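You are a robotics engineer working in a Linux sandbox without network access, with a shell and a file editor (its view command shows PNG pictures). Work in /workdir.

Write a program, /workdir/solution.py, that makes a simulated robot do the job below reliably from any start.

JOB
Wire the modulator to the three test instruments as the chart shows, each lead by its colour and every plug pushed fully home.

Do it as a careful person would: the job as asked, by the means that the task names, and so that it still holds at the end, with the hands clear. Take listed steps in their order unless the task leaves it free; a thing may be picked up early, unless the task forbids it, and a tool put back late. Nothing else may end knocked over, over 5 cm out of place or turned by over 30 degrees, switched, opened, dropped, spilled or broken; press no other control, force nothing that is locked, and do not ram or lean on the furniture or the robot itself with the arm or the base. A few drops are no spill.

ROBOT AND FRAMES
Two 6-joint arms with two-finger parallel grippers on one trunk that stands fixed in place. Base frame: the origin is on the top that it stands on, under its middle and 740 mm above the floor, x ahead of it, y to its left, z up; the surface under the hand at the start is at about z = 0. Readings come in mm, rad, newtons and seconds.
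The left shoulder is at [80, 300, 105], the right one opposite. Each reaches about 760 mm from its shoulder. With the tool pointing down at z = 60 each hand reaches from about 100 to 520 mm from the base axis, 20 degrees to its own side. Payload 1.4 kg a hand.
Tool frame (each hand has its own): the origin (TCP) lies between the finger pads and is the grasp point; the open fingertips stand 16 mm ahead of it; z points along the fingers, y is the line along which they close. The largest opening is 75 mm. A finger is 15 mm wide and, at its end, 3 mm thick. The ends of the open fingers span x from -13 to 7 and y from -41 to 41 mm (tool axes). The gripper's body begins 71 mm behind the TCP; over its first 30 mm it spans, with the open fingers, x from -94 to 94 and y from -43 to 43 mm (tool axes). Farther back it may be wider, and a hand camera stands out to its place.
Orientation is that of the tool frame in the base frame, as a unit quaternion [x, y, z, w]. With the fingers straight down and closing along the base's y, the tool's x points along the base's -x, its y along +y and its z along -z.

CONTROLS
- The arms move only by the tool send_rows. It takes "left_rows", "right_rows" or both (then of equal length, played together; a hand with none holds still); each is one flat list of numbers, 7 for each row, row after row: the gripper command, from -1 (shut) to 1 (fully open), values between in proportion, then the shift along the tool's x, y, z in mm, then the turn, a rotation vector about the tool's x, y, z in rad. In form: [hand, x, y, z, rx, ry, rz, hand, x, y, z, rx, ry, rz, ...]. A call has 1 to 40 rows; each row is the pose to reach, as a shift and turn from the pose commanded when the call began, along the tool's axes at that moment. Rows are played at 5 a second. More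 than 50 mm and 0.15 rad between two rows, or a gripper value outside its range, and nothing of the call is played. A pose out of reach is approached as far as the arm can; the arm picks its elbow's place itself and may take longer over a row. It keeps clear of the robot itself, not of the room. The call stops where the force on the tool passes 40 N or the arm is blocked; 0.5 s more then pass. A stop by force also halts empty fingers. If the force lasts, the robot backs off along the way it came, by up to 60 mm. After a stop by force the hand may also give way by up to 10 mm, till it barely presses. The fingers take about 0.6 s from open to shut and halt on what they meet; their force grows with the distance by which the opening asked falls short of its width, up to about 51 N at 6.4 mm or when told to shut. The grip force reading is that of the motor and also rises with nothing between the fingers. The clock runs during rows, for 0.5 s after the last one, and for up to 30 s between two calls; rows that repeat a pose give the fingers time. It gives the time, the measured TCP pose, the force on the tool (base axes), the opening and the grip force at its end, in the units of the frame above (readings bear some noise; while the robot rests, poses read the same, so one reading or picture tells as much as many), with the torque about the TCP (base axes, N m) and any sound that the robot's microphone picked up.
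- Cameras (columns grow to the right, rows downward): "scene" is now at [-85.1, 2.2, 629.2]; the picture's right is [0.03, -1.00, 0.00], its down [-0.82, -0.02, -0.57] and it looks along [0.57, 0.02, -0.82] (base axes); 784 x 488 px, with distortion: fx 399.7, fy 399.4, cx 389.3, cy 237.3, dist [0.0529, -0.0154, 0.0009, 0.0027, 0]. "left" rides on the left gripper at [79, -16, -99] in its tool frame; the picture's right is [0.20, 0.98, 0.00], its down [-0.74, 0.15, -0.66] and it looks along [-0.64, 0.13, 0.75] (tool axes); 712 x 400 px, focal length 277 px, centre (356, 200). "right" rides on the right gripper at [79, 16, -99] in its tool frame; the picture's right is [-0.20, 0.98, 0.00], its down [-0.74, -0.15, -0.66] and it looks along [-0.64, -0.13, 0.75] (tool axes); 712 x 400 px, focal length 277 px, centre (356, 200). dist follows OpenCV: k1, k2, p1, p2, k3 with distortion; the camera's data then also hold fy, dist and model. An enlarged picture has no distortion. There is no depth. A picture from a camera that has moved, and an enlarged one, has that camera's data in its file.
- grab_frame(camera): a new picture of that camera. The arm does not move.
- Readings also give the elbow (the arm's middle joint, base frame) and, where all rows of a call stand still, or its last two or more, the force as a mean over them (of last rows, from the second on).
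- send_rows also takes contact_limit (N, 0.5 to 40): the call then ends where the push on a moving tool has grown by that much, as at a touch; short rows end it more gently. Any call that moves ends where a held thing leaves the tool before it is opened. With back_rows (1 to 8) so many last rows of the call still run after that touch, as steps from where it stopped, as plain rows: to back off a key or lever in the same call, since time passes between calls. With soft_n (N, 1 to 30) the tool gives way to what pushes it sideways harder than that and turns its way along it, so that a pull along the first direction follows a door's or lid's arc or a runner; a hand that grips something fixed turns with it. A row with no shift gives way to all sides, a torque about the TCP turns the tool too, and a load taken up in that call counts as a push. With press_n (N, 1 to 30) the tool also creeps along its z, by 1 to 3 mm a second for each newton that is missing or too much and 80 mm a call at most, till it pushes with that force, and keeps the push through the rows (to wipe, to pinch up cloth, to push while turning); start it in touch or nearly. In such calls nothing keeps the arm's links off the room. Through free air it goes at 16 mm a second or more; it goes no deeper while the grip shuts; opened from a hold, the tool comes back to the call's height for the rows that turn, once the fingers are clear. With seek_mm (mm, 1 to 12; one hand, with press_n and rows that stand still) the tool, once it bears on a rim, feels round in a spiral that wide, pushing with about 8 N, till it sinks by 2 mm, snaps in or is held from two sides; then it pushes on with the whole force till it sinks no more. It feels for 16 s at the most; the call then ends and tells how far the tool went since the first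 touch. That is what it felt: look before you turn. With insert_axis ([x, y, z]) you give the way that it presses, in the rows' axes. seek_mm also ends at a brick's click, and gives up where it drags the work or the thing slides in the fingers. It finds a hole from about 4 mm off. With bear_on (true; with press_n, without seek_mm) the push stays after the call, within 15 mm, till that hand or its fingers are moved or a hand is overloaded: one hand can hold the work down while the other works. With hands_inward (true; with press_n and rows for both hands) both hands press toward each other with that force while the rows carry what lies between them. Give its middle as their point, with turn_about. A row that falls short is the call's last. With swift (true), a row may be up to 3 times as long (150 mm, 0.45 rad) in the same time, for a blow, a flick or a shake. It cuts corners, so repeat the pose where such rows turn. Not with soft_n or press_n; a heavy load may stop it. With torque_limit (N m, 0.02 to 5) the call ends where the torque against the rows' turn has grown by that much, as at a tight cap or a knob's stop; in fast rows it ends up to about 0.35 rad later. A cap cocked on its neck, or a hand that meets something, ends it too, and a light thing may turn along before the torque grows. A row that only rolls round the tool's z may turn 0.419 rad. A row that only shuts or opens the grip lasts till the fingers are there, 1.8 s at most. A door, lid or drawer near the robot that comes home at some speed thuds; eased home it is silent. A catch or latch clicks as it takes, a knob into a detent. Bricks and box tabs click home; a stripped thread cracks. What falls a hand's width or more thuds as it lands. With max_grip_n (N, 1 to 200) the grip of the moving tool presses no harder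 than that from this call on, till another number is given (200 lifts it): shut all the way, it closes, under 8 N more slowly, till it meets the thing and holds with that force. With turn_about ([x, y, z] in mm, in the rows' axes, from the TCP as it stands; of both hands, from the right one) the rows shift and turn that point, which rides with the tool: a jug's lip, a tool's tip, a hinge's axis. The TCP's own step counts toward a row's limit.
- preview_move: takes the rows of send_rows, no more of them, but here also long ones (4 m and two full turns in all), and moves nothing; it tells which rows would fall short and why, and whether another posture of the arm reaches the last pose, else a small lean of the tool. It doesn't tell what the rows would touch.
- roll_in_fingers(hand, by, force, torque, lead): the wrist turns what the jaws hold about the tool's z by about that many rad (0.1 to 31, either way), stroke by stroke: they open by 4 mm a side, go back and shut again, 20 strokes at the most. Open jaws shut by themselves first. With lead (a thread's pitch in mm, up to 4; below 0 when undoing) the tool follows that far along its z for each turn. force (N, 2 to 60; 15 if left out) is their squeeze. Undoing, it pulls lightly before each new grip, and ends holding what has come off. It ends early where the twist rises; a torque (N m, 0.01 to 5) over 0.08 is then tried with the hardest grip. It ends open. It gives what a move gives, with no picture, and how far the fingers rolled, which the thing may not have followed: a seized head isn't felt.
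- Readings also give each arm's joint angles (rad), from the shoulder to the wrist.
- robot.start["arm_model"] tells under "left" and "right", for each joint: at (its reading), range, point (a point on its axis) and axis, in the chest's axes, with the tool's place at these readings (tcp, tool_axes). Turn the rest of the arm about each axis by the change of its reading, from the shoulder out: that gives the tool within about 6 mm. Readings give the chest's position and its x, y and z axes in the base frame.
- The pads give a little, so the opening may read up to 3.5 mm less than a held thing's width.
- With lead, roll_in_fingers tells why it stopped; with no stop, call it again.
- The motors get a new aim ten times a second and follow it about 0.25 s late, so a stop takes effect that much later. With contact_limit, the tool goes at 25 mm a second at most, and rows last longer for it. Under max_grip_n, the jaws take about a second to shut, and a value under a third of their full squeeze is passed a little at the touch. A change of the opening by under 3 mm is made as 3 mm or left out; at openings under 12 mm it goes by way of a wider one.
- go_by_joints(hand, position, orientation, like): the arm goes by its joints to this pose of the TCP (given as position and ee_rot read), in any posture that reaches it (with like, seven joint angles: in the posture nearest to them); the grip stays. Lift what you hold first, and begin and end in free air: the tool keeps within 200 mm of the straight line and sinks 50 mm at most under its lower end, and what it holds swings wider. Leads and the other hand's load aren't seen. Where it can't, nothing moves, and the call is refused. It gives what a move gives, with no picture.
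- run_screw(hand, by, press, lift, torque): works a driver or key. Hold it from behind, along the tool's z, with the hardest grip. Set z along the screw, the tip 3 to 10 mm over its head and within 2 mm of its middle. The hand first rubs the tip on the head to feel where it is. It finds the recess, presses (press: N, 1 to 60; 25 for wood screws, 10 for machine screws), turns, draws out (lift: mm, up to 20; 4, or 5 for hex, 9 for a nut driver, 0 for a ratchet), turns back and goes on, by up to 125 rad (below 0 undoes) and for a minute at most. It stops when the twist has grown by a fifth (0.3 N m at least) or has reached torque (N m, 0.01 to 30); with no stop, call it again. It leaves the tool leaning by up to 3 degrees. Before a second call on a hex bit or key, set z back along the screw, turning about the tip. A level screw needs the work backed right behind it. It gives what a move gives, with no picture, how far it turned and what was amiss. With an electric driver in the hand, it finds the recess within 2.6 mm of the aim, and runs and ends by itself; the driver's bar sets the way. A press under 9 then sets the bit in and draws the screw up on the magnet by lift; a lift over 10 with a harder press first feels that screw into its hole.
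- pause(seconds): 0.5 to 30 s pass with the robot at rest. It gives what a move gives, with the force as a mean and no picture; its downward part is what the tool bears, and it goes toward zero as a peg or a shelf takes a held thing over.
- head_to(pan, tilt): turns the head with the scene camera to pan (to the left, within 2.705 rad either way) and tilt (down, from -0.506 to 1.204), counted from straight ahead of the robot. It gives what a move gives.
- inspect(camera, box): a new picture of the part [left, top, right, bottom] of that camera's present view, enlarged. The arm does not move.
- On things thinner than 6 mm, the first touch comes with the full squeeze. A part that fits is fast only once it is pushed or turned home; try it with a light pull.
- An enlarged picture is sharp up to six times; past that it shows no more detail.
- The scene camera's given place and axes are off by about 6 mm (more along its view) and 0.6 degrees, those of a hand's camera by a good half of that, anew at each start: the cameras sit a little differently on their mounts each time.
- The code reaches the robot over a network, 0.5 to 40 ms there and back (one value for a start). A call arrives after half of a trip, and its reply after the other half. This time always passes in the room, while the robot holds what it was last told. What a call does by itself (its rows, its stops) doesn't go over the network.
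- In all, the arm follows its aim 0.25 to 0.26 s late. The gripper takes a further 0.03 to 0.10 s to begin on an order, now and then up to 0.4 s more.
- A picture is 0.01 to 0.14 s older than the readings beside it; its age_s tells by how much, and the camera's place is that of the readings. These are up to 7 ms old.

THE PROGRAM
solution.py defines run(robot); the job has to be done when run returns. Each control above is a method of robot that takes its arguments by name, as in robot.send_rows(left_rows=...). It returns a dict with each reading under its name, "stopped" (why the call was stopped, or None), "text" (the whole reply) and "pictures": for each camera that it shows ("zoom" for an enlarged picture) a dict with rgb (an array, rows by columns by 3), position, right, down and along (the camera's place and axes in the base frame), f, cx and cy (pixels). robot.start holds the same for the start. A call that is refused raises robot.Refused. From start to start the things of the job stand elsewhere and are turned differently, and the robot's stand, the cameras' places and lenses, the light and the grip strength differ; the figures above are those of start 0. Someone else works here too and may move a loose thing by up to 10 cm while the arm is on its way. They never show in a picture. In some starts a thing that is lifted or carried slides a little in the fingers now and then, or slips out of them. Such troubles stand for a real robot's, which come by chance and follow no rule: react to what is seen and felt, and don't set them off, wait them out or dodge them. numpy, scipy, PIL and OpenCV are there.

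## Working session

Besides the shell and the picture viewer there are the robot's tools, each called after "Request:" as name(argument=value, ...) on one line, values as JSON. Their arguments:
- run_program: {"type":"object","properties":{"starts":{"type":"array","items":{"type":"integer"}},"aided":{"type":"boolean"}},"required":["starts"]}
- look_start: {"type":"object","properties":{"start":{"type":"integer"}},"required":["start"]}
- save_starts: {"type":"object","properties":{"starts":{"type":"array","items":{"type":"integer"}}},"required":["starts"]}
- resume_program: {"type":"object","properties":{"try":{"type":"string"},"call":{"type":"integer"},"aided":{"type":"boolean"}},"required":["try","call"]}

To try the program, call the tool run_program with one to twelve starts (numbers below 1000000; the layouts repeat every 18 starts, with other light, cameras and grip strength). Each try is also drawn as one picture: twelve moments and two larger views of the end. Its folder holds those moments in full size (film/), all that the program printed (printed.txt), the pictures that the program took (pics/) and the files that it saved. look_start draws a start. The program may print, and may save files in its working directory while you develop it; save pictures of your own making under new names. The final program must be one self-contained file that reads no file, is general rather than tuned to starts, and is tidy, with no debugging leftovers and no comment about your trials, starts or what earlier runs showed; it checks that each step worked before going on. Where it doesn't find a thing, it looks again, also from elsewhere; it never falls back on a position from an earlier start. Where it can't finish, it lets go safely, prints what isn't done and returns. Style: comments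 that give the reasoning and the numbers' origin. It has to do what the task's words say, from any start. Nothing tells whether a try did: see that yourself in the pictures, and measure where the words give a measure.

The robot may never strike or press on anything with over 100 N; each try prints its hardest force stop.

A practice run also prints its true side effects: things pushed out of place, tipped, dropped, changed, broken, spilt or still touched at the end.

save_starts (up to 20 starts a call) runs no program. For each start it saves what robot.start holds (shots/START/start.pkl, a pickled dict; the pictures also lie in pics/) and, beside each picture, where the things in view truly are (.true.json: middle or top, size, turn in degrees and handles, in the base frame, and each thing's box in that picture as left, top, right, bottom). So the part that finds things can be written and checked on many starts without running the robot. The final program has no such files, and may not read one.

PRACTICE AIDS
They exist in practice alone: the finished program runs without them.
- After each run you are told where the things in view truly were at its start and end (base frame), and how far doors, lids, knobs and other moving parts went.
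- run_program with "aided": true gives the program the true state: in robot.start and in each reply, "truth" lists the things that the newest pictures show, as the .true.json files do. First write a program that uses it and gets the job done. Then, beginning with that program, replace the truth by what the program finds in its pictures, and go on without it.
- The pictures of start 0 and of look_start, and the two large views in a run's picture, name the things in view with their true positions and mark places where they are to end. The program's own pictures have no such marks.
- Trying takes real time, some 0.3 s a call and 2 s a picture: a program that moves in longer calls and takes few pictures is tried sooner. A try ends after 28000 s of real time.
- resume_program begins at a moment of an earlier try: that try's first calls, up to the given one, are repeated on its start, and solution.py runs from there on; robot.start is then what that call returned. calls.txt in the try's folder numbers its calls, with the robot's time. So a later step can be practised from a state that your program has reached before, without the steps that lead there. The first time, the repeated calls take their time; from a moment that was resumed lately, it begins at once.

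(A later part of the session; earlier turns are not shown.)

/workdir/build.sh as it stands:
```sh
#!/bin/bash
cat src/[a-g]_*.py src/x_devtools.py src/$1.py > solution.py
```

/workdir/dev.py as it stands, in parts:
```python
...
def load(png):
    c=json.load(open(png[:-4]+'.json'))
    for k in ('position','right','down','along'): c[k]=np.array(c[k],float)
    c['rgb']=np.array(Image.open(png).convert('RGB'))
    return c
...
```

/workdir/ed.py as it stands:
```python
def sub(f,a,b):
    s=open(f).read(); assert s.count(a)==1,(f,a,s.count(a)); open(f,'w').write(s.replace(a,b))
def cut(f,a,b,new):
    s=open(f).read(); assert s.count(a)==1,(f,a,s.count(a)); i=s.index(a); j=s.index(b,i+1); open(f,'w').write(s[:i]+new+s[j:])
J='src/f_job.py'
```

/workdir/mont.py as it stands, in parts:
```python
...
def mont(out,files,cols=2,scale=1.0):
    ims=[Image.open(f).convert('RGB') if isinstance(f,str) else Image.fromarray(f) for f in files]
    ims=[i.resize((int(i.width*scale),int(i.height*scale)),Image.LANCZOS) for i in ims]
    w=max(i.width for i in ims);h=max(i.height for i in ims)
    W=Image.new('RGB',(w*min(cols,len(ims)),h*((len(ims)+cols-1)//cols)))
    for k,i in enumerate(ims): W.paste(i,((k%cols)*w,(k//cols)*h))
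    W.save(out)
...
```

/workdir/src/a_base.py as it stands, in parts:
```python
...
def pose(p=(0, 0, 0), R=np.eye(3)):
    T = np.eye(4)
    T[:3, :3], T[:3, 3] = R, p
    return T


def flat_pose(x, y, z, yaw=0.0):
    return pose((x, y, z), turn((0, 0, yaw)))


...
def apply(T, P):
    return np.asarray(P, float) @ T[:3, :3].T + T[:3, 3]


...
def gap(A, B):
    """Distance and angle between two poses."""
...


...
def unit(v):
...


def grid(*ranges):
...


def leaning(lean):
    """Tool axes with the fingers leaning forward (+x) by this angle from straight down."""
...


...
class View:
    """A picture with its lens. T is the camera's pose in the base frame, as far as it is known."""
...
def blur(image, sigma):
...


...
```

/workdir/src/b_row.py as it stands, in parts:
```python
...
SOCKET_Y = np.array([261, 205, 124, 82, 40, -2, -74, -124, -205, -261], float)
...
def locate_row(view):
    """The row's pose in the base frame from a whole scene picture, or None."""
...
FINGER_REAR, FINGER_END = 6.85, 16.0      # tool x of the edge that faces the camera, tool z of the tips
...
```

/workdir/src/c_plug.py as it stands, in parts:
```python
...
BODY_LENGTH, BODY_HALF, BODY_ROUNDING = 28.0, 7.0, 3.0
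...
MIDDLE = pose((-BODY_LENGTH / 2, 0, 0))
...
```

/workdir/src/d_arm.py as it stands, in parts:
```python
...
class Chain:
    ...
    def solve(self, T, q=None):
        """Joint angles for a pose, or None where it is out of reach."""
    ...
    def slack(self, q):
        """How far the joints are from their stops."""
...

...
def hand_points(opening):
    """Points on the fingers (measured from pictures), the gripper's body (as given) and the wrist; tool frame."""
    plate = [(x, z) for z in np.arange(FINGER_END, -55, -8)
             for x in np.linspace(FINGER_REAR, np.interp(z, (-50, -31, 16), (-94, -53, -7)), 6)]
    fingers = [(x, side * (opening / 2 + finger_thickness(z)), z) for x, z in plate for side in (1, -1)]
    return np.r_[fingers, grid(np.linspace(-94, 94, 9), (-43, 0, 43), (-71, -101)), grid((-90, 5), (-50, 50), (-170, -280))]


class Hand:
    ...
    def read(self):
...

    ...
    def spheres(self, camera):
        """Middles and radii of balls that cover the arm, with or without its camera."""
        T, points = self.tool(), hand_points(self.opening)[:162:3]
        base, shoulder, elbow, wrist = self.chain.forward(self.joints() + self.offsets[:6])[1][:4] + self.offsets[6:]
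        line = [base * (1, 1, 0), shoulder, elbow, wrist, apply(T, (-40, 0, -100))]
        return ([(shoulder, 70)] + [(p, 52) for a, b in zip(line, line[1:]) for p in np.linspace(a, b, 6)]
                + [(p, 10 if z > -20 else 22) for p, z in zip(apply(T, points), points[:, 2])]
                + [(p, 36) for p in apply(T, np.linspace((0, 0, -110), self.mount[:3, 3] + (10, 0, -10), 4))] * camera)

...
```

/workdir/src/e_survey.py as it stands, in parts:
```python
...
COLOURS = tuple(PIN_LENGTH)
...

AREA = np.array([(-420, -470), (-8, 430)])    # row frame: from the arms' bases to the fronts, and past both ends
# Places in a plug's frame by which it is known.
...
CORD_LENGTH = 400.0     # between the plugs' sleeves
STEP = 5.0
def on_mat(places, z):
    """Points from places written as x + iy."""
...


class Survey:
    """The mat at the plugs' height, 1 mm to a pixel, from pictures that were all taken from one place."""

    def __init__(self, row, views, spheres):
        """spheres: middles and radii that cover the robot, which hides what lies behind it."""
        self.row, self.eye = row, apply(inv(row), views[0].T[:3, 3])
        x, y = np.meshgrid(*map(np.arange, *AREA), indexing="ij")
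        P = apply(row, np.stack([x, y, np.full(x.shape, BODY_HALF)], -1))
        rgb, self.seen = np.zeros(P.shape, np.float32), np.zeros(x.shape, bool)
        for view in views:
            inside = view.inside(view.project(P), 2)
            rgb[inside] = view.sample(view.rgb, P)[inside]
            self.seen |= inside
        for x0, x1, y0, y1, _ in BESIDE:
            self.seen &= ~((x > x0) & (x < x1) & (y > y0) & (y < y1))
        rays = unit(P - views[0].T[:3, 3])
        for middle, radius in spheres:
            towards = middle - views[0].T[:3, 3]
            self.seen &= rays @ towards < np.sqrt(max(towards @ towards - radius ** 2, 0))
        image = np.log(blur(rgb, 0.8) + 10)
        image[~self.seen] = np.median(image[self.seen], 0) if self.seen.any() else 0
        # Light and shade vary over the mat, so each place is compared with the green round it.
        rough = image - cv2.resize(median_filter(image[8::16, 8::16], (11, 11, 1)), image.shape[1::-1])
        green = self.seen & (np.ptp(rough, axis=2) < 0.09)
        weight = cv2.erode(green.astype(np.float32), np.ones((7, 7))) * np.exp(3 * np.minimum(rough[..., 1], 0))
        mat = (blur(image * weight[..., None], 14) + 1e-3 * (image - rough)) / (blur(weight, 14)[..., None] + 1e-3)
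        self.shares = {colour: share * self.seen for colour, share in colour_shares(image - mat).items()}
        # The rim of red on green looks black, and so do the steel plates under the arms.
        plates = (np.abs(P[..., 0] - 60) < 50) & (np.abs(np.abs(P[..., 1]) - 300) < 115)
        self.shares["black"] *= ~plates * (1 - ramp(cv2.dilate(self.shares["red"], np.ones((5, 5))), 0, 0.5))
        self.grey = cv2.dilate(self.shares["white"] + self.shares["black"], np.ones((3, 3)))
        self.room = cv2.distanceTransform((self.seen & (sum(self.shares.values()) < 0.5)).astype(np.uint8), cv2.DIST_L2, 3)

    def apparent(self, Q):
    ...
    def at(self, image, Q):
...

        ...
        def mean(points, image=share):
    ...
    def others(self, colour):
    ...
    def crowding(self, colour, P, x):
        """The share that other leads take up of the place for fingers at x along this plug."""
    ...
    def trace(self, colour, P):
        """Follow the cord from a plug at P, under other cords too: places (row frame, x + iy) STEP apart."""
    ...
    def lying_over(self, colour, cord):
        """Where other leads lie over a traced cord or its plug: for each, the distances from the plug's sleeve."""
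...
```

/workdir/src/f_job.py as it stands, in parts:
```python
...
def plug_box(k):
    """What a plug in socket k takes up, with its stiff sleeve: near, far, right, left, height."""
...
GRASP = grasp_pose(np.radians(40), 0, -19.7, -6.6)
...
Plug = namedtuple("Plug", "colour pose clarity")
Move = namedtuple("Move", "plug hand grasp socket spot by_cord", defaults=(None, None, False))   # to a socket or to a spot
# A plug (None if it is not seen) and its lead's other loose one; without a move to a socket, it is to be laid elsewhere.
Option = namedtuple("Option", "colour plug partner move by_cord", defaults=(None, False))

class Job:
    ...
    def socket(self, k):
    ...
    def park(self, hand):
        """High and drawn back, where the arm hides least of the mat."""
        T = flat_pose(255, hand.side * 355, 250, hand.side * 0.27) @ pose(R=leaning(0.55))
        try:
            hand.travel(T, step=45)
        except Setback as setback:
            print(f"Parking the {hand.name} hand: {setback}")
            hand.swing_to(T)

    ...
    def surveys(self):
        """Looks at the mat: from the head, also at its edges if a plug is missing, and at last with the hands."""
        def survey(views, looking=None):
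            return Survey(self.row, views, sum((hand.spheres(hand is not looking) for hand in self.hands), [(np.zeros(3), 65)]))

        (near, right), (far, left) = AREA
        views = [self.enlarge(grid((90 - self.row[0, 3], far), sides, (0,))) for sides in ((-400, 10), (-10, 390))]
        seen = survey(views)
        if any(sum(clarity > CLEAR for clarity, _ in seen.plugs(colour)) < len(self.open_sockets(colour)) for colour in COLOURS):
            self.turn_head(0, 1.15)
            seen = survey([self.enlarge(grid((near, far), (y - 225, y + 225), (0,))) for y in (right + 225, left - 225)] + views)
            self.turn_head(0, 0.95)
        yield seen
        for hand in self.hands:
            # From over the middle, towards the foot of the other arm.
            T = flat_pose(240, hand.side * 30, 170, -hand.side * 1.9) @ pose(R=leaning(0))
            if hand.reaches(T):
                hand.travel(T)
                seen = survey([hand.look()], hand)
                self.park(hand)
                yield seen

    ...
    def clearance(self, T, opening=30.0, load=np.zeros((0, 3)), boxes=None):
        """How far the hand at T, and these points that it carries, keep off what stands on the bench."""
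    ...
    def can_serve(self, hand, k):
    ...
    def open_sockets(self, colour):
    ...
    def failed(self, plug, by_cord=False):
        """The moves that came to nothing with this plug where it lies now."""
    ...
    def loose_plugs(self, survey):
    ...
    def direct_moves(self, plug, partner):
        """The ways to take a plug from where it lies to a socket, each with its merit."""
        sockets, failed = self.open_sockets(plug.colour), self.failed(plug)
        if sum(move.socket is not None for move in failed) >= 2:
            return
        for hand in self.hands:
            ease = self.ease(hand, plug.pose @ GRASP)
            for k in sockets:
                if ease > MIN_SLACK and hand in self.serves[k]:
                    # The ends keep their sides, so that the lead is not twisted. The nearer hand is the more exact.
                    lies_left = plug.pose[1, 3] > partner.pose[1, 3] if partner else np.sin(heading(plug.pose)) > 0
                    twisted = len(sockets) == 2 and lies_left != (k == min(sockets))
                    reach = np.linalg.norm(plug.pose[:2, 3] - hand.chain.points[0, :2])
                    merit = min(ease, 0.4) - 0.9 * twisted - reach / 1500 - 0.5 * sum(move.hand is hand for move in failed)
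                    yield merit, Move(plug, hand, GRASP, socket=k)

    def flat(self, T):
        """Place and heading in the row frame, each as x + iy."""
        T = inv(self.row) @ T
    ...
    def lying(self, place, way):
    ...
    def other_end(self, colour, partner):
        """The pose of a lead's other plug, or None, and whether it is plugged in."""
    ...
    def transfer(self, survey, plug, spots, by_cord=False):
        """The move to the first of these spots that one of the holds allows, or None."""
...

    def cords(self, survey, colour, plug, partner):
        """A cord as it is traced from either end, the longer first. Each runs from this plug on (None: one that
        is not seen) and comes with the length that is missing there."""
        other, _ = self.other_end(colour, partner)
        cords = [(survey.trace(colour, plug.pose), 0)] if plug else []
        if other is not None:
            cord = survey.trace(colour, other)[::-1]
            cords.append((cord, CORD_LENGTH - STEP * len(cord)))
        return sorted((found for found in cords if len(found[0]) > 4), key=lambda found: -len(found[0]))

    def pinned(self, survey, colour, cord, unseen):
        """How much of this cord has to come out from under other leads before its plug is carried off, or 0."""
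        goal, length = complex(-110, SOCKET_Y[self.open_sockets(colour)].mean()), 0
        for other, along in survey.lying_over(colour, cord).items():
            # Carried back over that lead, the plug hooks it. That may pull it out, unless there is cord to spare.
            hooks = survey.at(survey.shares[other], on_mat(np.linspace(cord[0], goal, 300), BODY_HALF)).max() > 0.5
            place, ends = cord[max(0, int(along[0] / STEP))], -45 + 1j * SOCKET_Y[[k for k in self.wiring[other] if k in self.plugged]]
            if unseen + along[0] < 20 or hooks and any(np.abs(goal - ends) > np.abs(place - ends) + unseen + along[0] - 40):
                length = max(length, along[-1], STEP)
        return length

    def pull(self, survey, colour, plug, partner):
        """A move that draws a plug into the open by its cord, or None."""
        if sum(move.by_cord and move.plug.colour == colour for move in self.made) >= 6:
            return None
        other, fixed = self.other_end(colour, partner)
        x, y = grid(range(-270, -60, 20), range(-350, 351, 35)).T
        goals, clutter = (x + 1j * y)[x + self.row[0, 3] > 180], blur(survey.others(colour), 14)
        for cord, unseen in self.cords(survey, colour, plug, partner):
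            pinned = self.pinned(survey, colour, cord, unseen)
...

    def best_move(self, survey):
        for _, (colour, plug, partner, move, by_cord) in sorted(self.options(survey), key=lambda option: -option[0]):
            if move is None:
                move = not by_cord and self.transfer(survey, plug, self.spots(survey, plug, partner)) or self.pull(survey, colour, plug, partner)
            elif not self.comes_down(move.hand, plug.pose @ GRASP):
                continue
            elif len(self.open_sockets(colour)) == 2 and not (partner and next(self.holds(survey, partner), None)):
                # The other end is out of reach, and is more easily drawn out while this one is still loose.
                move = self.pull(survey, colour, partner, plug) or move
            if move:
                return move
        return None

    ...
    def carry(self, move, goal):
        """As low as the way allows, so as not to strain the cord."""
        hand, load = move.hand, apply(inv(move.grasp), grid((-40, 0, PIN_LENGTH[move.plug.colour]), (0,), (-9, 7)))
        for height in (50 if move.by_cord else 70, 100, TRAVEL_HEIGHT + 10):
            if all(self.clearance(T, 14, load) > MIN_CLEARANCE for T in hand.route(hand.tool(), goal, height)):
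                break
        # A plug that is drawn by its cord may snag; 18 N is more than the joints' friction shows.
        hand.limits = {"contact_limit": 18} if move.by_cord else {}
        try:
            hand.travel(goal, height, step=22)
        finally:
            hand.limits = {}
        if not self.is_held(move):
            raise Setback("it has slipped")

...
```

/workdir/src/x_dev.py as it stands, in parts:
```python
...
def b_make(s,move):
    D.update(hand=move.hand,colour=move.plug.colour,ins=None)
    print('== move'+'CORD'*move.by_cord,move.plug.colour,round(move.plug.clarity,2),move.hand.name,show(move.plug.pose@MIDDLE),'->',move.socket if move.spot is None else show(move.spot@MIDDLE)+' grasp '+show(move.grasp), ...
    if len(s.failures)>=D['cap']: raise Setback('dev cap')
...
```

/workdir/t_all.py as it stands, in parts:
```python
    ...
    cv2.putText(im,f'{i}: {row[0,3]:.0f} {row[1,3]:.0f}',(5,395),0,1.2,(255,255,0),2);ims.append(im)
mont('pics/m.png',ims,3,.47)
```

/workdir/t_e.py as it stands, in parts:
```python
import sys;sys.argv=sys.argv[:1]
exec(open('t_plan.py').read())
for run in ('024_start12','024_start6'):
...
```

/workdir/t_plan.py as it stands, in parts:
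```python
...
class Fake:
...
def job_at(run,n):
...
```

```bash
cd /workdir; cp -r src src_024; python3 - <<'E'
from ed import *
S='src/e_survey.py'
sub('src/d_arm.py',"return ([(shoulder, 70)] + [(p, 52)","return ([(p, 52)")
sub(S,"(-420, -470)","(-420, -515)")
sub(S,'''

class Survey:''','''

def towed(chain, goals):
    """Where the joints of a chain on the mat end up when its first one is drawn straight to each of the goals."""
    chains = np.tile(chain, (len(goals), 1))
    for head in np.linspace(chain[0], goals, 16)[1:]:
        chains[:, 0] = head
        for k, length in enumerate(np.abs(np.diff(chain))):
            link = chains[:, k + 1] - chains[:, k]
            chains[:, k + 1] = chains[:, k] + link * np.minimum(1, length / (np.abs(link) + 1e-9))
    return chains


class Survey:''')
sub(J,"for sides in ((-400, 10), (-10, 390))]","for sides in ((-470, -30), (-50, 390))]")
sub(J,"(y - 225, y + 225), (0,))) for y in (right + 225, left - 225)]","(y - 240, y + 240), (0,))) for y in (right + 240, left - 240)]")
sub(J,'''                    merit = min(ease, 0.4) - 0.9 * twisted - reach / 1500 - 0.5 * sum(move.hand is hand for move in failed)
''','''                    merit = min(ease, 0.4) - 0.9 * twisted - reach / 1500 - 0.5 * sum(move.hand is hand for move in failed)
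                    # The end that leaves the less slack goes first; slack cord bulges out over other leads.
                    if partner:
                        merit -= max(0, gap(plug.pose, partner.pose)[0] - gap(self.socket(k), partner.pose)[0]) / 150
''')
cut(J,'    def cords(','    def pinned(','''    def cord(self, survey, colour, plug, partner):
        """A lead's cord from this plug on (None: one that is not seen), and the length that is missing at the plug.

        It may run out of sight, so it is traced from both ends.
        """
        other, _ = self.other_end(colour, partner)
        forth, back = (np.zeros(0) if P is None else survey.trace(colour, P) for P in (plug and plug.pose, other))
        return (forth, 0) if len(forth) >= len(back) else (back[::-1], CORD_LENGTH - STEP * len(back))

    def border(self, colour):
        """The row's y beyond which the loops of leads that are yet to be plugged in to the left will lie."""
        left = [max(sockets) for other, sockets in self.wiring.items() if self.open_sockets(other) and max(sockets) < min(self.wiring[colour])]
        return SOCKET_Y[max(left)] - 60 if left else np.inf

    def remoteness(self, places):
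        """How far these places lie outside the part of the mat where a plug is easily taken."""
        trunk, *arms = (self.flat(pose(p))[0] for p in [np.zeros(3)] + [hand.chain.points[0] for hand in self.hands])
        beyond = [places.real + 90, np.abs(places.imag) - 230, 0.3 * (trunk.real + 210 - places.real), 160 - np.abs(places - trunk)]
        return np.maximum(0, beyond + [210 - np.abs(places - arm) for arm in arms]).sum(0)

''')
cut(J,'    def pull(','    def best_move(','''    def handles(self, survey, colour, partner, cord, unseen, pinned):
        """Where a lead can be taken to draw its plug out: index along the cord, the piece, and whether that is cord."""
        if partner:
            yield len(cord) + 5, partner, False
        # From a socket the cord hangs in the air for some 130 mm.
        end = (CORD_LENGTH - unseen - 130) / STEP if len(self.open_sockets(colour)) == 1 else np.inf
        for i in range(int(pinned / STEP) + (7 if pinned else 2), int(min(len(cord) - 2, end)), 3):
            piece = Plug(colour, self.lying(cord[i], cord[i - 2] - cord[i + 2]), 1.0)
            if survey.crowding(colour, piece.pose, -BODY_LENGTH / 2) < 0.03:
                yield i, piece, True

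    def pull(self, survey, colour, plug, partner):
        """A move that draws a plug into the open, by its cord or by the lead's other plug; or None."""
        cord, unseen = self.cord(survey, colour, plug, partner)
        if len(cord) < 5 or sum(move.draws and move.plug.colour == colour for move in self.made) >= 6:
            return None
        pinned, (other, fixed) = self.pinned(survey, colour, cord, unseen), self.other_end(colour, partner)
        start = cord[0] + (cord[0] - cord[2]) / (2 * STEP) * (unseen + 26)      # the plug's middle
        goals = grid(range(-290, -60, 20), range(-460, 361, 20)) @ (1, 1j)
        goals = goals[(goals.real + self.row[0, 3] > 180) & (survey.at(survey.open, on_mat(goals, BODY_HALF)) > 25)]
        # Other leads' plugs stand out in this, and their cords count half.
        clutter, choices = blur(survey.others(colour), 7), []
        for i, piece, by_cord in self.handles(survey, colour, partner, cord, unseen, pinned):
            place, way = self.flat(piece.pose @ MIDDLE)
            # Links of 50 mm stand for the cord's stiffness.
            chains = towed(np.r_[place, cord[:max(0, i - 5):10][::-1], start], goals)
            ends, links, travel = chains[:, -1], chains[:, 1] - goals, np.abs(goals - place)
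            ways = links if by_cord else 0.3 - links / np.abs(links)      # a plug is turned a little towards the fronts
            lain_on = survey.at(clutter, on_mat(np.linspace(goals, chains[:, 2 - (i < 6)], 20), BODY_HALF)).max(0)
            costs = (self.remoteness(ends) + 1.5 * np.maximum(0, ends.imag - self.border(colour))
                     + np.maximum(0, (pinned + 70 if pinned else 30) - np.abs(ends - start))
                     + 60 * survey.at(clutter, on_mat(ends, BODY_HALF)) + 80 * lain_on
                     + 0.15 * travel + 15 * np.abs(np.angle(ways / way))
                     # The cord behind the fingers is folded up by the move.
                     + 0.3 * np.minimum(travel, max(0, CORD_LENGTH - unseen - STEP * i)) + 40 * len(self.failed(piece, by_cord)))
            if fixed:
                costs[np.abs(goals - self.flat(other @ pose((-45, 0, 0)))[0]) > CORD_LENGTH - unseen - STEP * i - 20] = np.inf
            order = [k for k in np.argsort(costs)[:25] if costs[k] < np.inf and abs(ends[k] - start) > 25]
            if order:
                choices.append((costs[order[0]], piece, [self.lying(goals[k], ways[k]) for k in order], by_cord))
        moves = (self.transfer(survey, *choice[1:]) for choice in sorted(choices, key=lambda choice: choice[0]))
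        return next((move._replace(draws=True) for move in moves if move), None)

    def options(self, survey):
        """Each thing that could be done next, with its merit.

        The leads lie side by side across the mat, and a finished one hangs over them in a loop that reaches 215 mm
        from the fronts. So those for the right are first towed out of the way, and the sockets are then filled from
        left to right: no plug has to be fetched from under a loop, or carried back over one.
        """
        plugs = self.loose_plugs(survey)
        # The loose plugs to which a plug in each open socket would bar the way.
        bars = {k: [plug for plug in plugs if self.clearance(plug.pose @ GRASP, boxes=[plug_box(k)]) < 10]
                for k in self.serves if k not in self.plugged}
        for colour in COLOURS:
            sockets, border = self.open_sockets(colour), self.border(colour)
            ends = ([plug for plug in plugs if plug.colour == colour] + [None, None])[:2]
            for plug, partner in (ends, ends[::-1])[:len(sockets)]:
                merit = -6.0 * (border < np.inf) - 3.0 * (len(sockets) == 1) + SOCKET_Y[sockets[0]] / 300
                cord, unseen = self.cord(survey, colour, plug, partner)
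                if len(cord) > 4:
                    # A loose lead that lies on this one goes first, or it would be hooked.
                    merit -= 0.8 * any(self.open_sockets(other) for other in survey.lying_over(colour, cord))
                    towed_before = sum(move.draws and move.plug.colour == colour for move in self.made) > 1
                    if cord[0].imag > cord[-1].imag and any((cord.imag > border + 15) & (cord.real > -235)) and not towed_before:
                        yield merit + 12, Option(colour, plug, partner, draws=True)
                    elif self.pinned(survey, colour, cord, unseen):
                        yield merit, Option(colour, plug, partner, draws=True)
                        merit -= 0.8
                if plug is None:
                    yield merit - 1.0, Option(colour, None, partner, draws=True)
                    continue
                # Plugs near the fronts go first, before a cord from a socket comes to lie on them.
                merit += (len(sockets) == 2) * self.flat(plug.pose)[0].real / 200
                merit -= 3 * max(0, 0.7 - plug.clarity) + 0.7 * len(self.failed(plug))
                crowded = 10 * max(0, survey.crowding(colour, plug.pose, apply(GRASP, (0, 0, FINGER_END))[0]) - 0.06)
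                early = [k for k in sockets if any(other is not plug for other in bars[k])]
                direct = list(self.direct_moves(plug, partner))
                for more, move in direct:
                    yield merit + more - crowded - 4.0 * (move.socket in early), Option(colour, plug, partner, move)
                # A plug whose socket has to wait is shifted only if it is in the way itself.
                waits = any(move.socket in early for _, move in direct) and not any(other is plug for barred in bars.values() for other in barred)
                yield merit - 1.4 - 4.0 * waits, Option(colour, plug, partner)

''')
s=open(J).read()
s=s.replace('for _, (colour, plug, partner, move, by_cord) in','for _, (colour, plug, partner, move, draws) in').replace('move = not by_cord and self.transfer','move = not draws and self.transfer')
s=s.replace('"colour plug partner move by_cord"','"colour plug partner move draws"')
s=s.replace('''Move = namedtuple("Move", "plug hand grasp socket spot by_cord", defaults=(None, None, False))   # to a socket or to a spot''','''# To a socket or to a spot; the thing taken may be a piece of cord, and the aim may be to draw another plug along.
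Move = namedtuple("Move", "plug hand grasp socket spot by_cord draws", defaults=(None, None, False, False))''')
s=s.replace('''        # A plug that is drawn by its cord may snag; 18 N is more than the joints' friction shows.
        hand.limits = {"contact_limit": 18} if move.by_cord else {}''','''        # A plug that is drawn along may snag; 18 N is more than the joints' friction shows.
        hand.limits = {"contact_limit": 18} if move.draws else {}''')
open(J,'w').write(s)
sub(S,'''        self.room = cv2.distanceTransform((self.seen & (sum(self.shares.values()) < 0.5)).astype(np.uint8), cv2.DIST_L2, 3)
''','''        # How far each place is from what is hidden, and from that or any lead.
        self.open, self.room = (cv2.distanceTransform(free.astype(np.uint8), cv2.DIST_L2, 3)
                                for free in (self.seen, self.seen & (sum(self.shares.values()) < 0.5)))
''')
sub('src/x_dev.py',"'CORD'*move.by_cord","'CORD'*move.by_cord+'TOW'*(move.draws and not move.by_cord)")
E
cat > t_p7.py <<'E'
# plan the first moves on start pictures (arms masked as they stand there)
import sys,time
args=sys.argv[1:];sys.argv=sys.argv[:1]
exec(open('t_plan.py').read())
ims=[]
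for a in args:
    if ':' in a: job,sv=job_at(a.split(':')[0],int(a.split(':')[1]))
    else:
        st=pickle.load(open(f'shots/{a}/start.pkl','rb'));job=Job(Fake(st));v=View(st['pictures']['scene']);job.row=locate_row(v)
        job.wiring=dict(yellow=(0,3),white=(1,2),red=(4,7),black=(5,8))
        for k in sum(job.wiring.values(),()): job.serves[k]=[h for h in job.hands if job.can_serve(h,k)]
        sv=Survey(job.row,[v],[(np.zeros(3),65)]+[(np.array([80,s*300,z]),60) for s in (1,-1) for z in (0,50,100,150)])
    im=(np.dstack([sv.shares['red']+sv.shares['yellow']+sv.shares['white'],sv.shares['yellow']+sv.shares['white']+.25*sv.seen,sv.shares['black']+sv.shares['white']]).clip(0,1)*200).astype(np.uint8).copy()
    px=lambda z:(int(z.imag-AREA[0][1]),int(z.real-AREA[0][0]))
    t=time.time();out=[]
    for rep in range(2):
        m=job.best_move(sv)
        if not m: break
        out.append(f"{m.plug.colour[0]}{'C'*m.by_cord}{'T'*m.draws}{m.hand.name[0]}{m.socket if m.spot is None else ''}")
        a0=job.flat(m.plug.pose@MIDDLE)[0];b0=job.flat(m.spot@MIDDLE)[0] if m.spot is not None else -20+1j*SOCKET_Y[m.socket]
        cv2.arrowedLine(im,px(a0),px(b0),(0,255,255) if rep==0 else (255,0,255),2)
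        if not m.draws: break
        job.made+=[m,m]
    print(a,round(time.time()-t,1),*out,end=' | ')
    im=im[::-1,::-1][:370].copy();cv2.putText(im,a,(5,360),0,1.2,(255,255,0),2);ims.append(im)
mont('pics/m.png',ims,3,.5)
E
python3 t_p7.py 0 1 2 3 4 5 6 7 8 9 10 11 12 13 14 15 16 17
```

```text
0 2.8 rTr yl0 | 1 4.0 rTr bTr | 2 2.7 bTr rTr | 3 3.2 bTr rTr | 4 2.6 rTr yl0 | 5 2.4 rTr yr3 | 6 2.6 rTr bTr | 7 3.9 rTr bTr | 8 2.9 rTr yl0 | 9 3.7 rTr yr3 | 10 3.5 rCTr bCTr | 11 3.0 rCTr yl0 | 12 3.4 rCTr wr1 | 13 3.4 rTr yl0 | 14 3.5 yCTr yCTr | 15 3.8 rTr yr | 16 3.4 rTr wl1 | 17 3.4 rTr wr | 
```

View /workdir/pics/m.png

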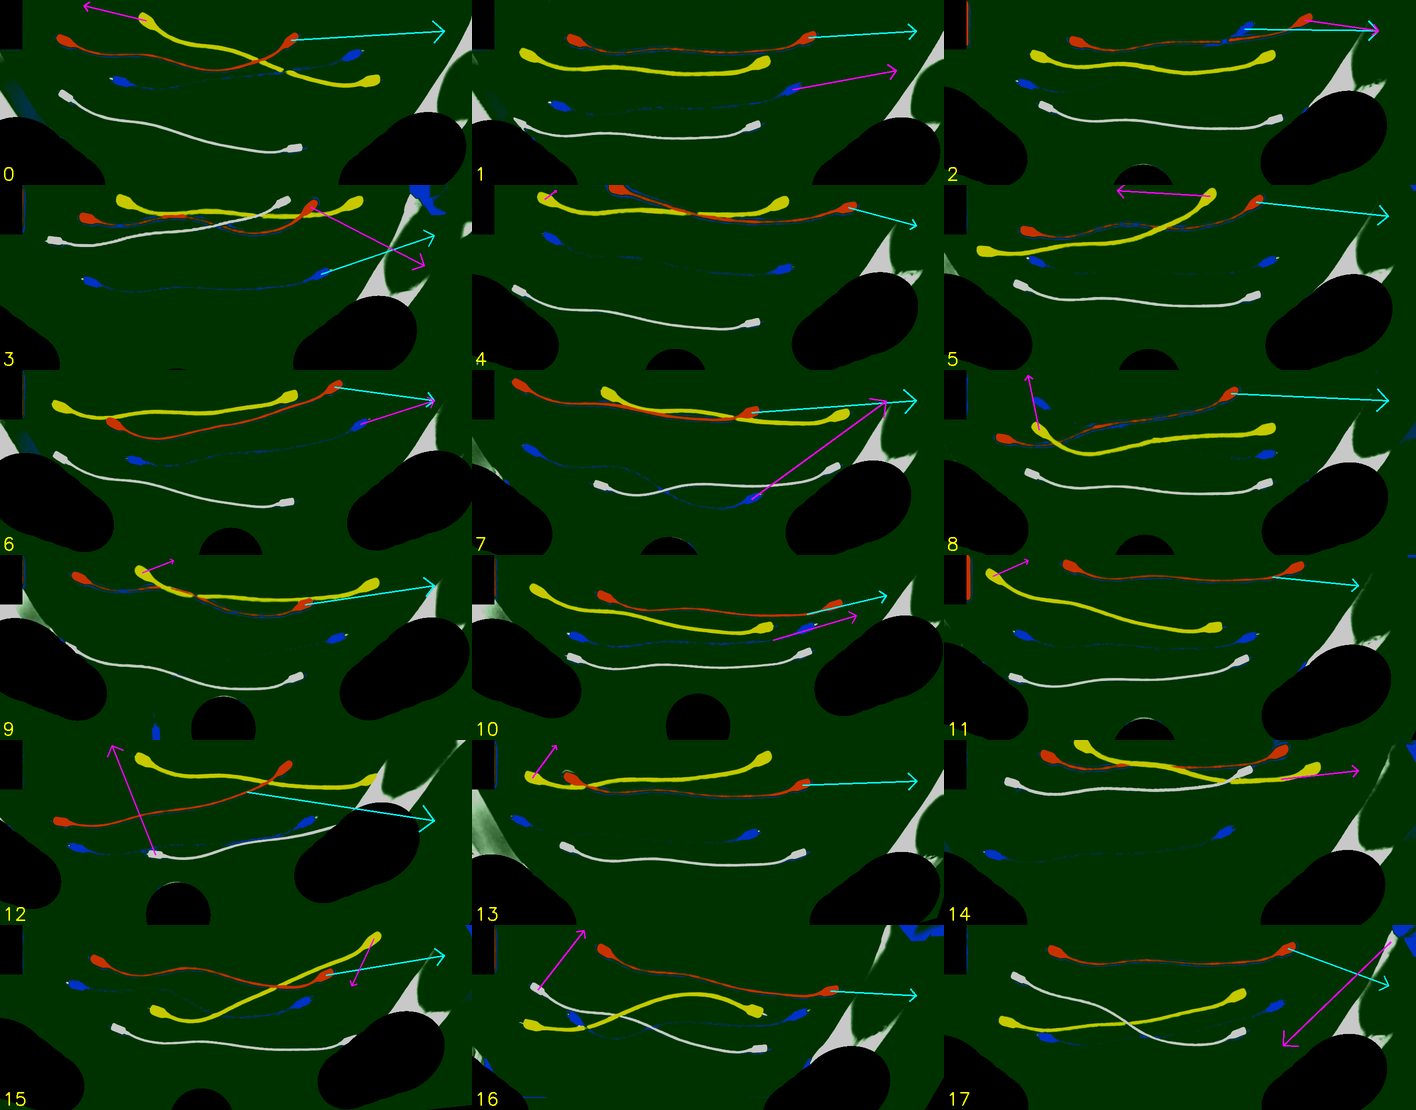

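```bash
cd /workdir; python3 t_p7.py 020_start0:40 022_start1:40 021_start3:40 022_start4:40 023_start5:40 023_start6:40 023_start8:40 022_start9:49 023_start10:40 023_start11:40 022_start12:40 024_start12:460; ./build.sh x_dev
```

```text
020_start0:40 4.1 rTr bTr | 022_start1:40 2.8 rTr bTr | 021_start3:40 3.2 bCTr rCTr | 022_start4:40 3.4 rCTr bTr | 023_start5:40 2.3 bTr rTr | 023_start6:40 1.9 rTr bTr | 023_start8:40 2.6 rCTr bTr | 022_start9:49 6.0 rCTr bTr | 023_start10:40 2.6 rTr bCTr | 023_start11:40 2.4 rCTr bTr | 022_start12:40 1.7 rCTr bCTr | 024_start12:460 1.2 br8 | 
```

View /workdir/pics/m.png

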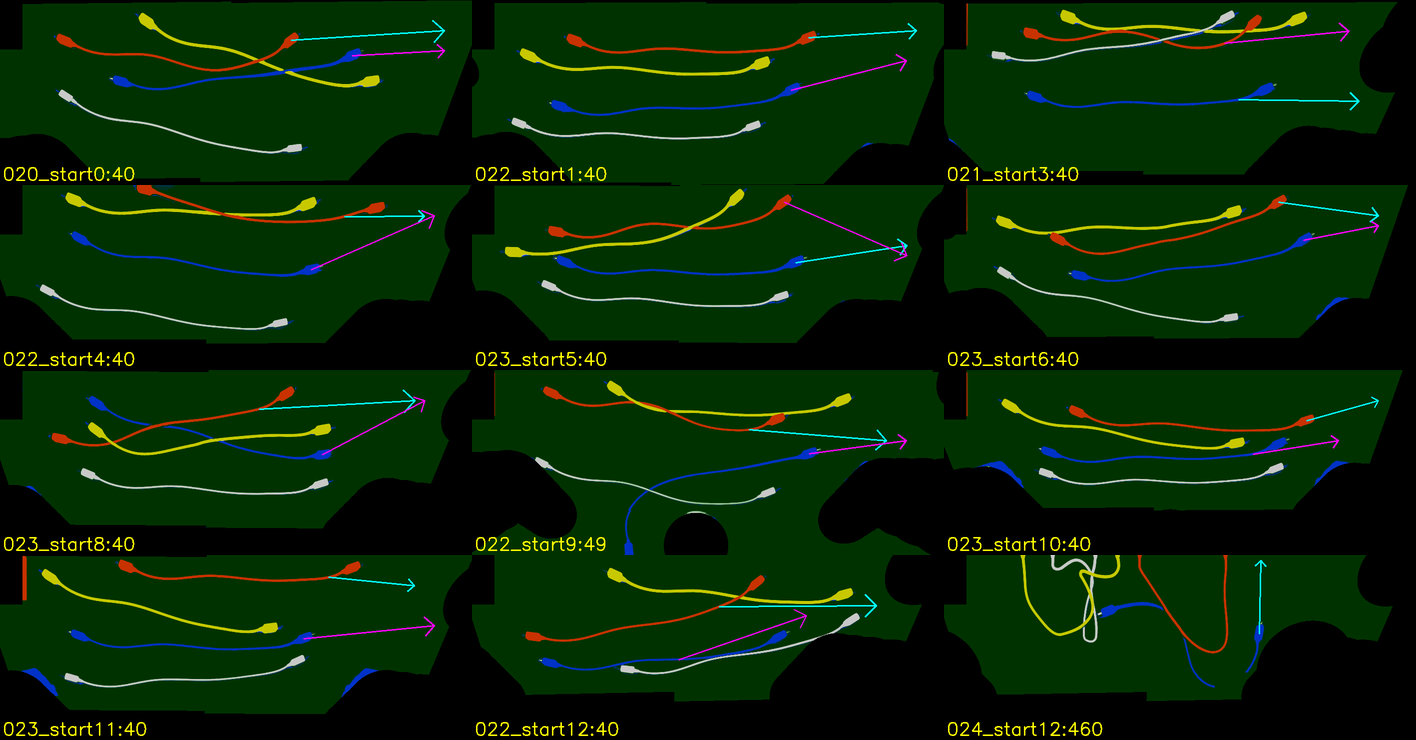

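```bash
cd /workdir; cat > t_k.py <<'E'
import sys;sys.argv=sys.argv[:1]
exec(open('t_plan.py').read())
job,sv=job_at('024_start12',45);h=job.hands[1];eye=apply(job.row,sv.eye)
P=grid(range(150,420,10),range(-580,-200,10),(7,));rays=unit(P-eye)
print(h.chain.low,h.chain.high)
def score(T):
    q=h.chain.solve(T)
    if q is None or h.chain.slack(q)<.15: return None
    h.joints=lambda:q;h.tool=lambda:T;h.opening=26
    seen=np.ones(len(P),bool);sp=h.spheres(True)
    for m,r in sp:
        t=m-eye;seen&=rays@t<np.sqrt(max(t@t-r*r,0))
    return seen.mean().round(3),q.round(2),min(m[1]-r for m,r in sp).round(),min(m[0]-r for m,r in sp).round()
np.set_printoptions(precision=2)
print(score(flat_pose(255,-355,250,-.27)@pose(R=leaning(.55))))
R=[]
for x,y,z,l in grid((200,230,260,290,320),(-300,-330,-360,-390),(250,290,330,370),(.55,.8,1.1,1.4)):
    s=score(flat_pose(x,y,z,np.arctan2(y+300,x-80))@pose(R=leaning(l)))
    if s: R.append((s[0],x,y,z,l,*s[1:]))
for r in sorted(R,key=lambda r:-r[0])[:14]: print(*r)
for zz in (250,290): print(*max((r for r in R if r[3]==zz and r[4]<1),key=lambda r:r[0]))
E
python3 t_k.py
```

```text
[-2.6 -1.5  0.  -1.5  0.  -2.1] [3.  2.1 3.1 1.5 3.1 2.1]
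(np.float64(0.798), array([-0.28, -0.46,  1.7 ,  1.35,  1.57, -0.01]), np.float64(-430.0), np.float64(-86.0))
0.96 290.0 -390.0 370.0 1.1 [-0.34 -0.54  1.52  1.07  1.63  0.03] -443.0 -102.0
0.959 320.0 -330.0 370.0 1.1 [-0.11 -0.5   1.51  1.04  1.59  0.01] -392.0 -99.0
0.957 260.0 -390.0 370.0 1.1 [-0.37 -0.61  1.53  1.13  1.66  0.04] -441.0 -115.0
0.957 290.0 -360.0 370.0 1.1 [-0.23 -0.57  1.52  1.09  1.62  0.02] -418.0 -111.0
0.954 320.0 -360.0 370.0 1.1 [-0.21 -0.49  1.5   1.03  1.6   0.02] -419.0 -94.0
0.951 320.0 -300.0 370.0 1.1 [ 0.   -0.51  1.51  1.04  1.57  0.  ] -365.0 -100.0
0.951 320.0 -390.0 370.0 1.4 [-0.3  -0.73  1.89  0.58  1.63  0.01] -433.0 -141.0
0.947 320.0 -360.0 370.0 1.4 [-0.2  -0.75  1.89  0.6   1.61  0.01] -411.0 -149.0
0.945 230.0 -390.0 370.0 1.1 [-0.38 -0.67  1.52  1.2   1.71  0.07] -438.0 -126.0
0.937 290.0 -330.0 370.0 1.1 [-0.12 -0.58  1.52  1.1   1.59  0.01] -392.0 -116.0
0.936 260.0 -360.0 370.0 1.1 [-0.24 -0.64  1.53  1.16  1.64  0.04] -416.0 -125.0
0.935 320.0 -330.0 370.0 1.4 [-0.1  -0.77  1.9   0.61  1.59  0.  ] -388.0 -154.0
0.935 320.0 -390.0 370.0 1.1 [-0.31 -0.46  1.5   1.01  1.61  0.02] -445.0 -86.0
0.93 320.0 -390.0 330.0 1.1 [-0.31 -0.57  1.74  0.87  1.61  0.02] -445.0 -108.0
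0.814 320.0 -390.0 250.0 0.8 [-0.32 -0.45  1.83  0.97  1.6   0.03] -457.0 -82.0
0.868 320.0 -390.0 290.0 0.8 [-0.32 -0.38  1.61  1.11  1.6   0.03] -457.0 -65.0
```

```bash
cd /workdir; python3 - <<'E'
from ed import *
sub(J,"T = flat_pose(255, hand.side * 355, 250, hand.side * 0.27) @ pose(R=leaning(0.55))","T = flat_pose(290, hand.side * 360, 370, hand.side * 0.28) @ pose(R=leaning(1.1))")
cut(J,"            ends, links, travel = chains[:, -1]","            if fixed:\n                costs[",'''            ends, links, travel = chains[:, -1], np.exp(1j * np.angle(chains[:, 1] - goals)), np.abs(goals - place)
            ways = links if by_cord else 0.3 - links      # a plug is turned a little towards the fronts
            # Some 200 mm of cord is lifted and laid down again. What is behind the fingers is pushed ahead or folded up.
            behind = by_cord * (CORD_LENGTH - unseen - STEP * i + 26)
            lifted = np.linspace(goals - links * min(behind, 100), chains[:, :5][:, -1], 60)
            costs = (self.remoteness(ends) + 1.5 * np.maximum(0, ends.imag - self.border(colour))
                     + np.maximum(0, (pinned + 70 if pinned else 30) - np.abs(ends - start))
                     + 60 * survey.at(clutter, on_mat(ends, BODY_HALF)) + 80 * survey.at(clutter, on_mat(lifted, BODY_HALF)).max(0)
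                     + 3 * np.maximum(0, 30 - survey.at(survey.open, on_mat(lifted[0], BODY_HALF)))
                     + 0.15 * travel + 15 * np.abs(np.angle(ways / way)) + 0.3 * np.minimum(travel, behind)
                     + 20 * by_cord + 40 * len(self.failed(piece, by_cord)))
''')
E
./build.sh x_dev; python3 t_p7.py 021_start3:40 023_start8:40 022_start9:49 023_start10:40 022_start12:40
```

```text
021_start3:40 3.6 bTr rTr | 023_start8:40 2.3 rCTr bTr | 022_start9:49 2.9 rTr bTr | 023_start10:40 3.0 rTr bTr | 022_start12:40 2.3 rTr bTr | 
```

Request:
run_program(starts=[12,9,3,4])

```text
start 12: the program ran to its end; ended at 596 s after 602 calls; force stops 0; side effects: none; picture: runs/025_start12/film.png
truly, at the start (base frame, mm): yellow lead middle [263.0, -165.0, 3.0]; yellow plug middle [301.0, 67.0, 7.0], turned -25.0 degrees; yellow plug middle [262.0, -400.0, 7.0], turned -165.0 degrees; white lead middle [142.0, -189.0, 3.0]; white plug middle [112.0, 44.0, 7.0], turned -8.0 degrees; red lead middle [208.0, -2.0, 3.0]; red plug middle [178.0, 229.0, 7.0], turned -7.0 degrees; red plug middle [285.0, -221.0, 7.0], turned -142.0 degrees; black lead middle [133.0, -36.0, 3.0]; black plug middle [126.0, 196.0, 7.0], turned -14.0 degrees; black plug middle [177.0, -264.0, 7.0], turned -154.0 degrees; reject tray middle [295.0, 365.0, 14.0], turned -90.0 degrees; wiring chart middle [545.0, -94.0, 133.0], turned -90.0 degrees; red thumb nut middle [228.0, 492.0, 110.0], turned -90.0 degrees; spacer sleeve middle [228.0, 492.0, 85.0], turned -90.0 degrees; charger leaflet middle [534.0, 550.0, 133.0], turned -90.0 degrees
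truly, at the end (base frame, mm): yellow lead middle [253.0, 99.0, 20.0]; yellow plug middle [338.0, 3.0, 40.0], turned -90.0 degrees; yellow plug middle [338.0, 182.0, 40.0], turned -90.0 degrees; white lead middle [214.0, 90.0, 16.0]; white plug middle [338.0, 126.0, 40.0], turned -90.0 degrees; white plug middle [338.0, 45.0, 40.0], turned -90.0 degrees; red lead middle [228.0, -154.0, 20.0]; red plug middle [336.0, -39.0, 40.0], turned -90.0 degrees; red plug middle [336.0, -203.0, 40.0], turned -90.0 degrees; black lead middle [221.0, -175.0, 19.0]; black plug middle [336.0, -81.0, 40.0], turned -90.0 degrees; black plug middle [336.0, -284.0, 40.0], turned -90.0 degrees; red thumb nut middle [228.0, 492.0, 110.0], turned -90.0 degrees; spacer sleeve middle [228.0, 492.0, 85.0], turned -90.0 degrees; slotted guard middle [228.0, 550.0, 95.0], turned -90.0 degrees; new capacitor middle [180.0, 400.0, 29.0], turned -90.0 degrees
8 0

start 9: the program ran to its end; ended at 872 s after 1096 calls; force stops 0; side effects: none; picture: runs/025_start9/film.png
truly, at the start (base frame, mm): yellow lead middle [261.0, -61.0, 3.0]; yellow plug middle [304.0, 167.0, 7.0], turned -32.0 degrees; yellow plug middle [281.0, -295.0, 7.0], turned -160.0 degrees; white lead middle [99.0, 85.0, 4.0]; white plug middle [154.0, 313.0, 7.0], turned -26.0 degrees; white plug middle [95.0, -146.0, 7.0], turned -158.0 degrees; red lead middle [254.0, 65.0, 4.0]; red plug middle [294.0, 293.0, 7.0], turned -22.0 degrees; red plug middle [242.0, -162.0, 7.0], turned -159.0 degrees; black lead middle [117.0, -3.0, 3.0]; black plug middle [-19.0, 138.0, 10.0], turned -77.0 degrees; black plug middle [174.0, -225.0, 8.0], turned -72.0 degrees; reject tray middle [295.0,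 465.0, 14.0], turned -90.0 degrees; wiring chart middle [550.0, -52.0, 133.0], turned -89.0 degrees; new capacitor middle [180.0, 500.0, 29.0], turned -90.0 degrees; capacitor holder middle [180.0, 500.0, 6.0], turned -90.0 degrees
truly, at the end (base frame, mm): yellow lead middle [251.0, 100.0, 12.0]; yellow plug middle [337.0, 282.0, 40.0], turned -90.0 degrees; yellow plug middle [256.0, -132.0, 7.0], turned -161.0 degrees; white lead middle [205.0, -24.0, 4.0]; white plug middle [165.0, 207.0, 7.0], turned -4.0 degrees; white plug middle [264.0, -254.0, 7.0], turned -158.0 degrees; red lead middle [224.0, -201.0, 3.0]; red plug middle [254.0, 31.0, 7.0], turned -17.0 degrees; red plug middle [204.0, -433.0, 7.0], turned -172.0 degrees; black lead middle [120.0, -207.0, 4.0]; black plug middle [69.0, 22.0, 8.0], turned -85.0 degrees; black plug middle [181.0, -434.0, 8.0], turned -72.0 degrees; red thumb nut middle [228.0, 592.0, 110.0], turned -90.0 degrees; spacer sleeve middle [228.0, 592.0, 85.0], turned -90.0 degrees; new capacitor middle [180.0, 500.0, 29.0], turned -90.0 degrees; reject tray middle [295.0, 465.0, 14.0], turned -90.0 degrees
1 0

start 3: the program ran to its end; ended at 685 s after 640 calls; force stops 0; side effects: none; picture: runs/025_start3/film.png
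truly, at the start (base frame, mm): yellow lead middle [386.0, -128.0, 3.0]; yellow plug middle [406.0, 106.0, 7.0], turned -20.0 degrees; yellow plug middle [404.0, -363.0, 7.0], turned -160.0 degrees; white lead middle [348.0, 10.0, 4.0]; white plug middle [325.0, 244.0, 7.0], turned -6.0 degrees; white plug middle [405.0, -219.0, 7.0], turned -152.0 degrees; red lead middle [364.0, -53.0, 4.0]; red plug middle [372.0, 178.0, 7.0], turned -11.0 degrees; red plug middle [394.0, -271.0, 9.0], turned -138.0 degrees; black lead middle [234.0, -63.0, 3.0]; black plug middle [244.0, 169.0, 7.0], turned -18.0 degrees; black plug middle [261.0, -294.0, 7.0], turned -158.0 degrees; reject tray middle [395.0, 365.0, 14.0], turned -90.0 degrees; new capacitor middle [280.0, 400.0, 29.0], turned -90.0 degrees; capacitor holder middle [280.0, 400.0, 6.0], turned -90.0 degrees; slotted guard middle [328.0, 550.0, 95.0], turned -90.0 degrees
truly, at the end (base frame, mm): yellow lead middle [333.0, 59.0, 24.0]; yellow plug middle [437.0, 182.0, 39.0], turned -90.0 degrees; yellow plug middle [438.0, 3.0, 40.0], turned -90.0 degrees; white lead middle [327.0, 46.0, 19.0]; white plug middle [438.0, 126.0, 40.0], turned -90.0 degrees; white plug middle [438.0, 45.0, 40.0], turned -90.0 degrees; red lead middle [317.0, -121.0, 19.0]; red plug middle [436.0, -39.0, 40.0], turned -90.0 degrees; red plug middle [436.0, -203.0, 40.0], turned -90.0 degrees; black lead middle [320.0, -185.0, 18.0]; black plug middle [436.0, -81.0, 40.0], turned -90.0 degrees; black plug middle [435.0, -284.0, 40.0], turned -90.0 degrees; red thumb nut middle [328.0, 492.0, 110.0], turned -90.0 degrees; spacer sleeve middle [328.0, 492.0, 85.0], turned -90.0 degrees; slotted guard middle [328.0, 550.0, 95.0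], turned -90.0 degrees; new capacitor middle [280.0, 400.0, 29.0], turned -90.0 degrees
8 0

start 4: the program ran to its end; ended at 997 s after 929 calls; force stops 0; side effects: none; picture: runs/025_start4/film.png
truly, at the start (base frame, mm): yellow lead middle [341.0, 17.0, 3.0]; yellow plug middle [362.0, 251.0, 7.0], turned -21.0 degrees; yellow plug middle [355.0, -217.0, 7.0], turned -161.0 degrees; white lead middle [131.0, 73.0, 3.0]; white plug middle [182.0, 303.0, 7.0], turned -28.0 degrees; white plug middle [118.0, -161.0, 7.0], turned -168.0 degrees; red lead middle [336.0, -119.0, 5.0]; red plug middle [383.0, 109.0, 8.0], turned -107.0 degrees; red plug middle [346.0, -351.0, 7.0], turned -127.0 degrees; black lead middle [238.0, 11.0, 3.0]; black plug middle [286.0, 238.0, 7.0], turned -27.0 degrees; black plug middle [225.0, -222.0, 7.0], turned -168.0 degrees; reject tray middle [345.0, 415.0, 14.0], turned -90.0 degrees; red thumb nut middle [278.0, 542.0, 110.0], turned -90.0 degrees; spacer sleeve middle [278.0, 542.0, 85.0], turned -90.0 degrees; slotted guard middle [278.0, 600.0, 95.0], turned -90.0 degrees
truly, at the end (base frame, mm): yellow lead middle [268.0, 144.0, 18.0]; yellow plug middle [388.0, 232.0, 40.0], turned -90.0 degrees; yellow plug middle [388.0, 53.0, 40.0], turned -90.0 degrees; white lead middle [268.0, 110.0, 18.0]; white plug middle [387.0, 176.0, 40.0], turned -90.0 degrees; white plug middle [388.0, 95.0, 40.0], turned -90.0 degrees; red lead middle [267.0, -75.0, 18.0]; red plug middle [386.0, 11.0, 40.0], turned -90.0 degrees; red plug middle [386.0, -153.0, 40.0], turned -90.0 degrees; black lead middle [269.0, -132.0, 20.0]; black plug middle [386.0, -31.0, 40.0], turned -90.0 degrees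; black plug middle [385.0, -234.0, 40.0], turned -91.0 degrees; red thumb nut middle [278.0, 542.0, 110.0], turned -90.0 degrees; spacer sleeve middle [278.0, 542.0, 85.0], turned -90.0 degrees; new capacitor middle [230.0, 450.0, 29.0], turned -90.0 degrees; slotted guard middle [278.0, 600.0, 95.0], turned -90.0 degrees
8 0
```

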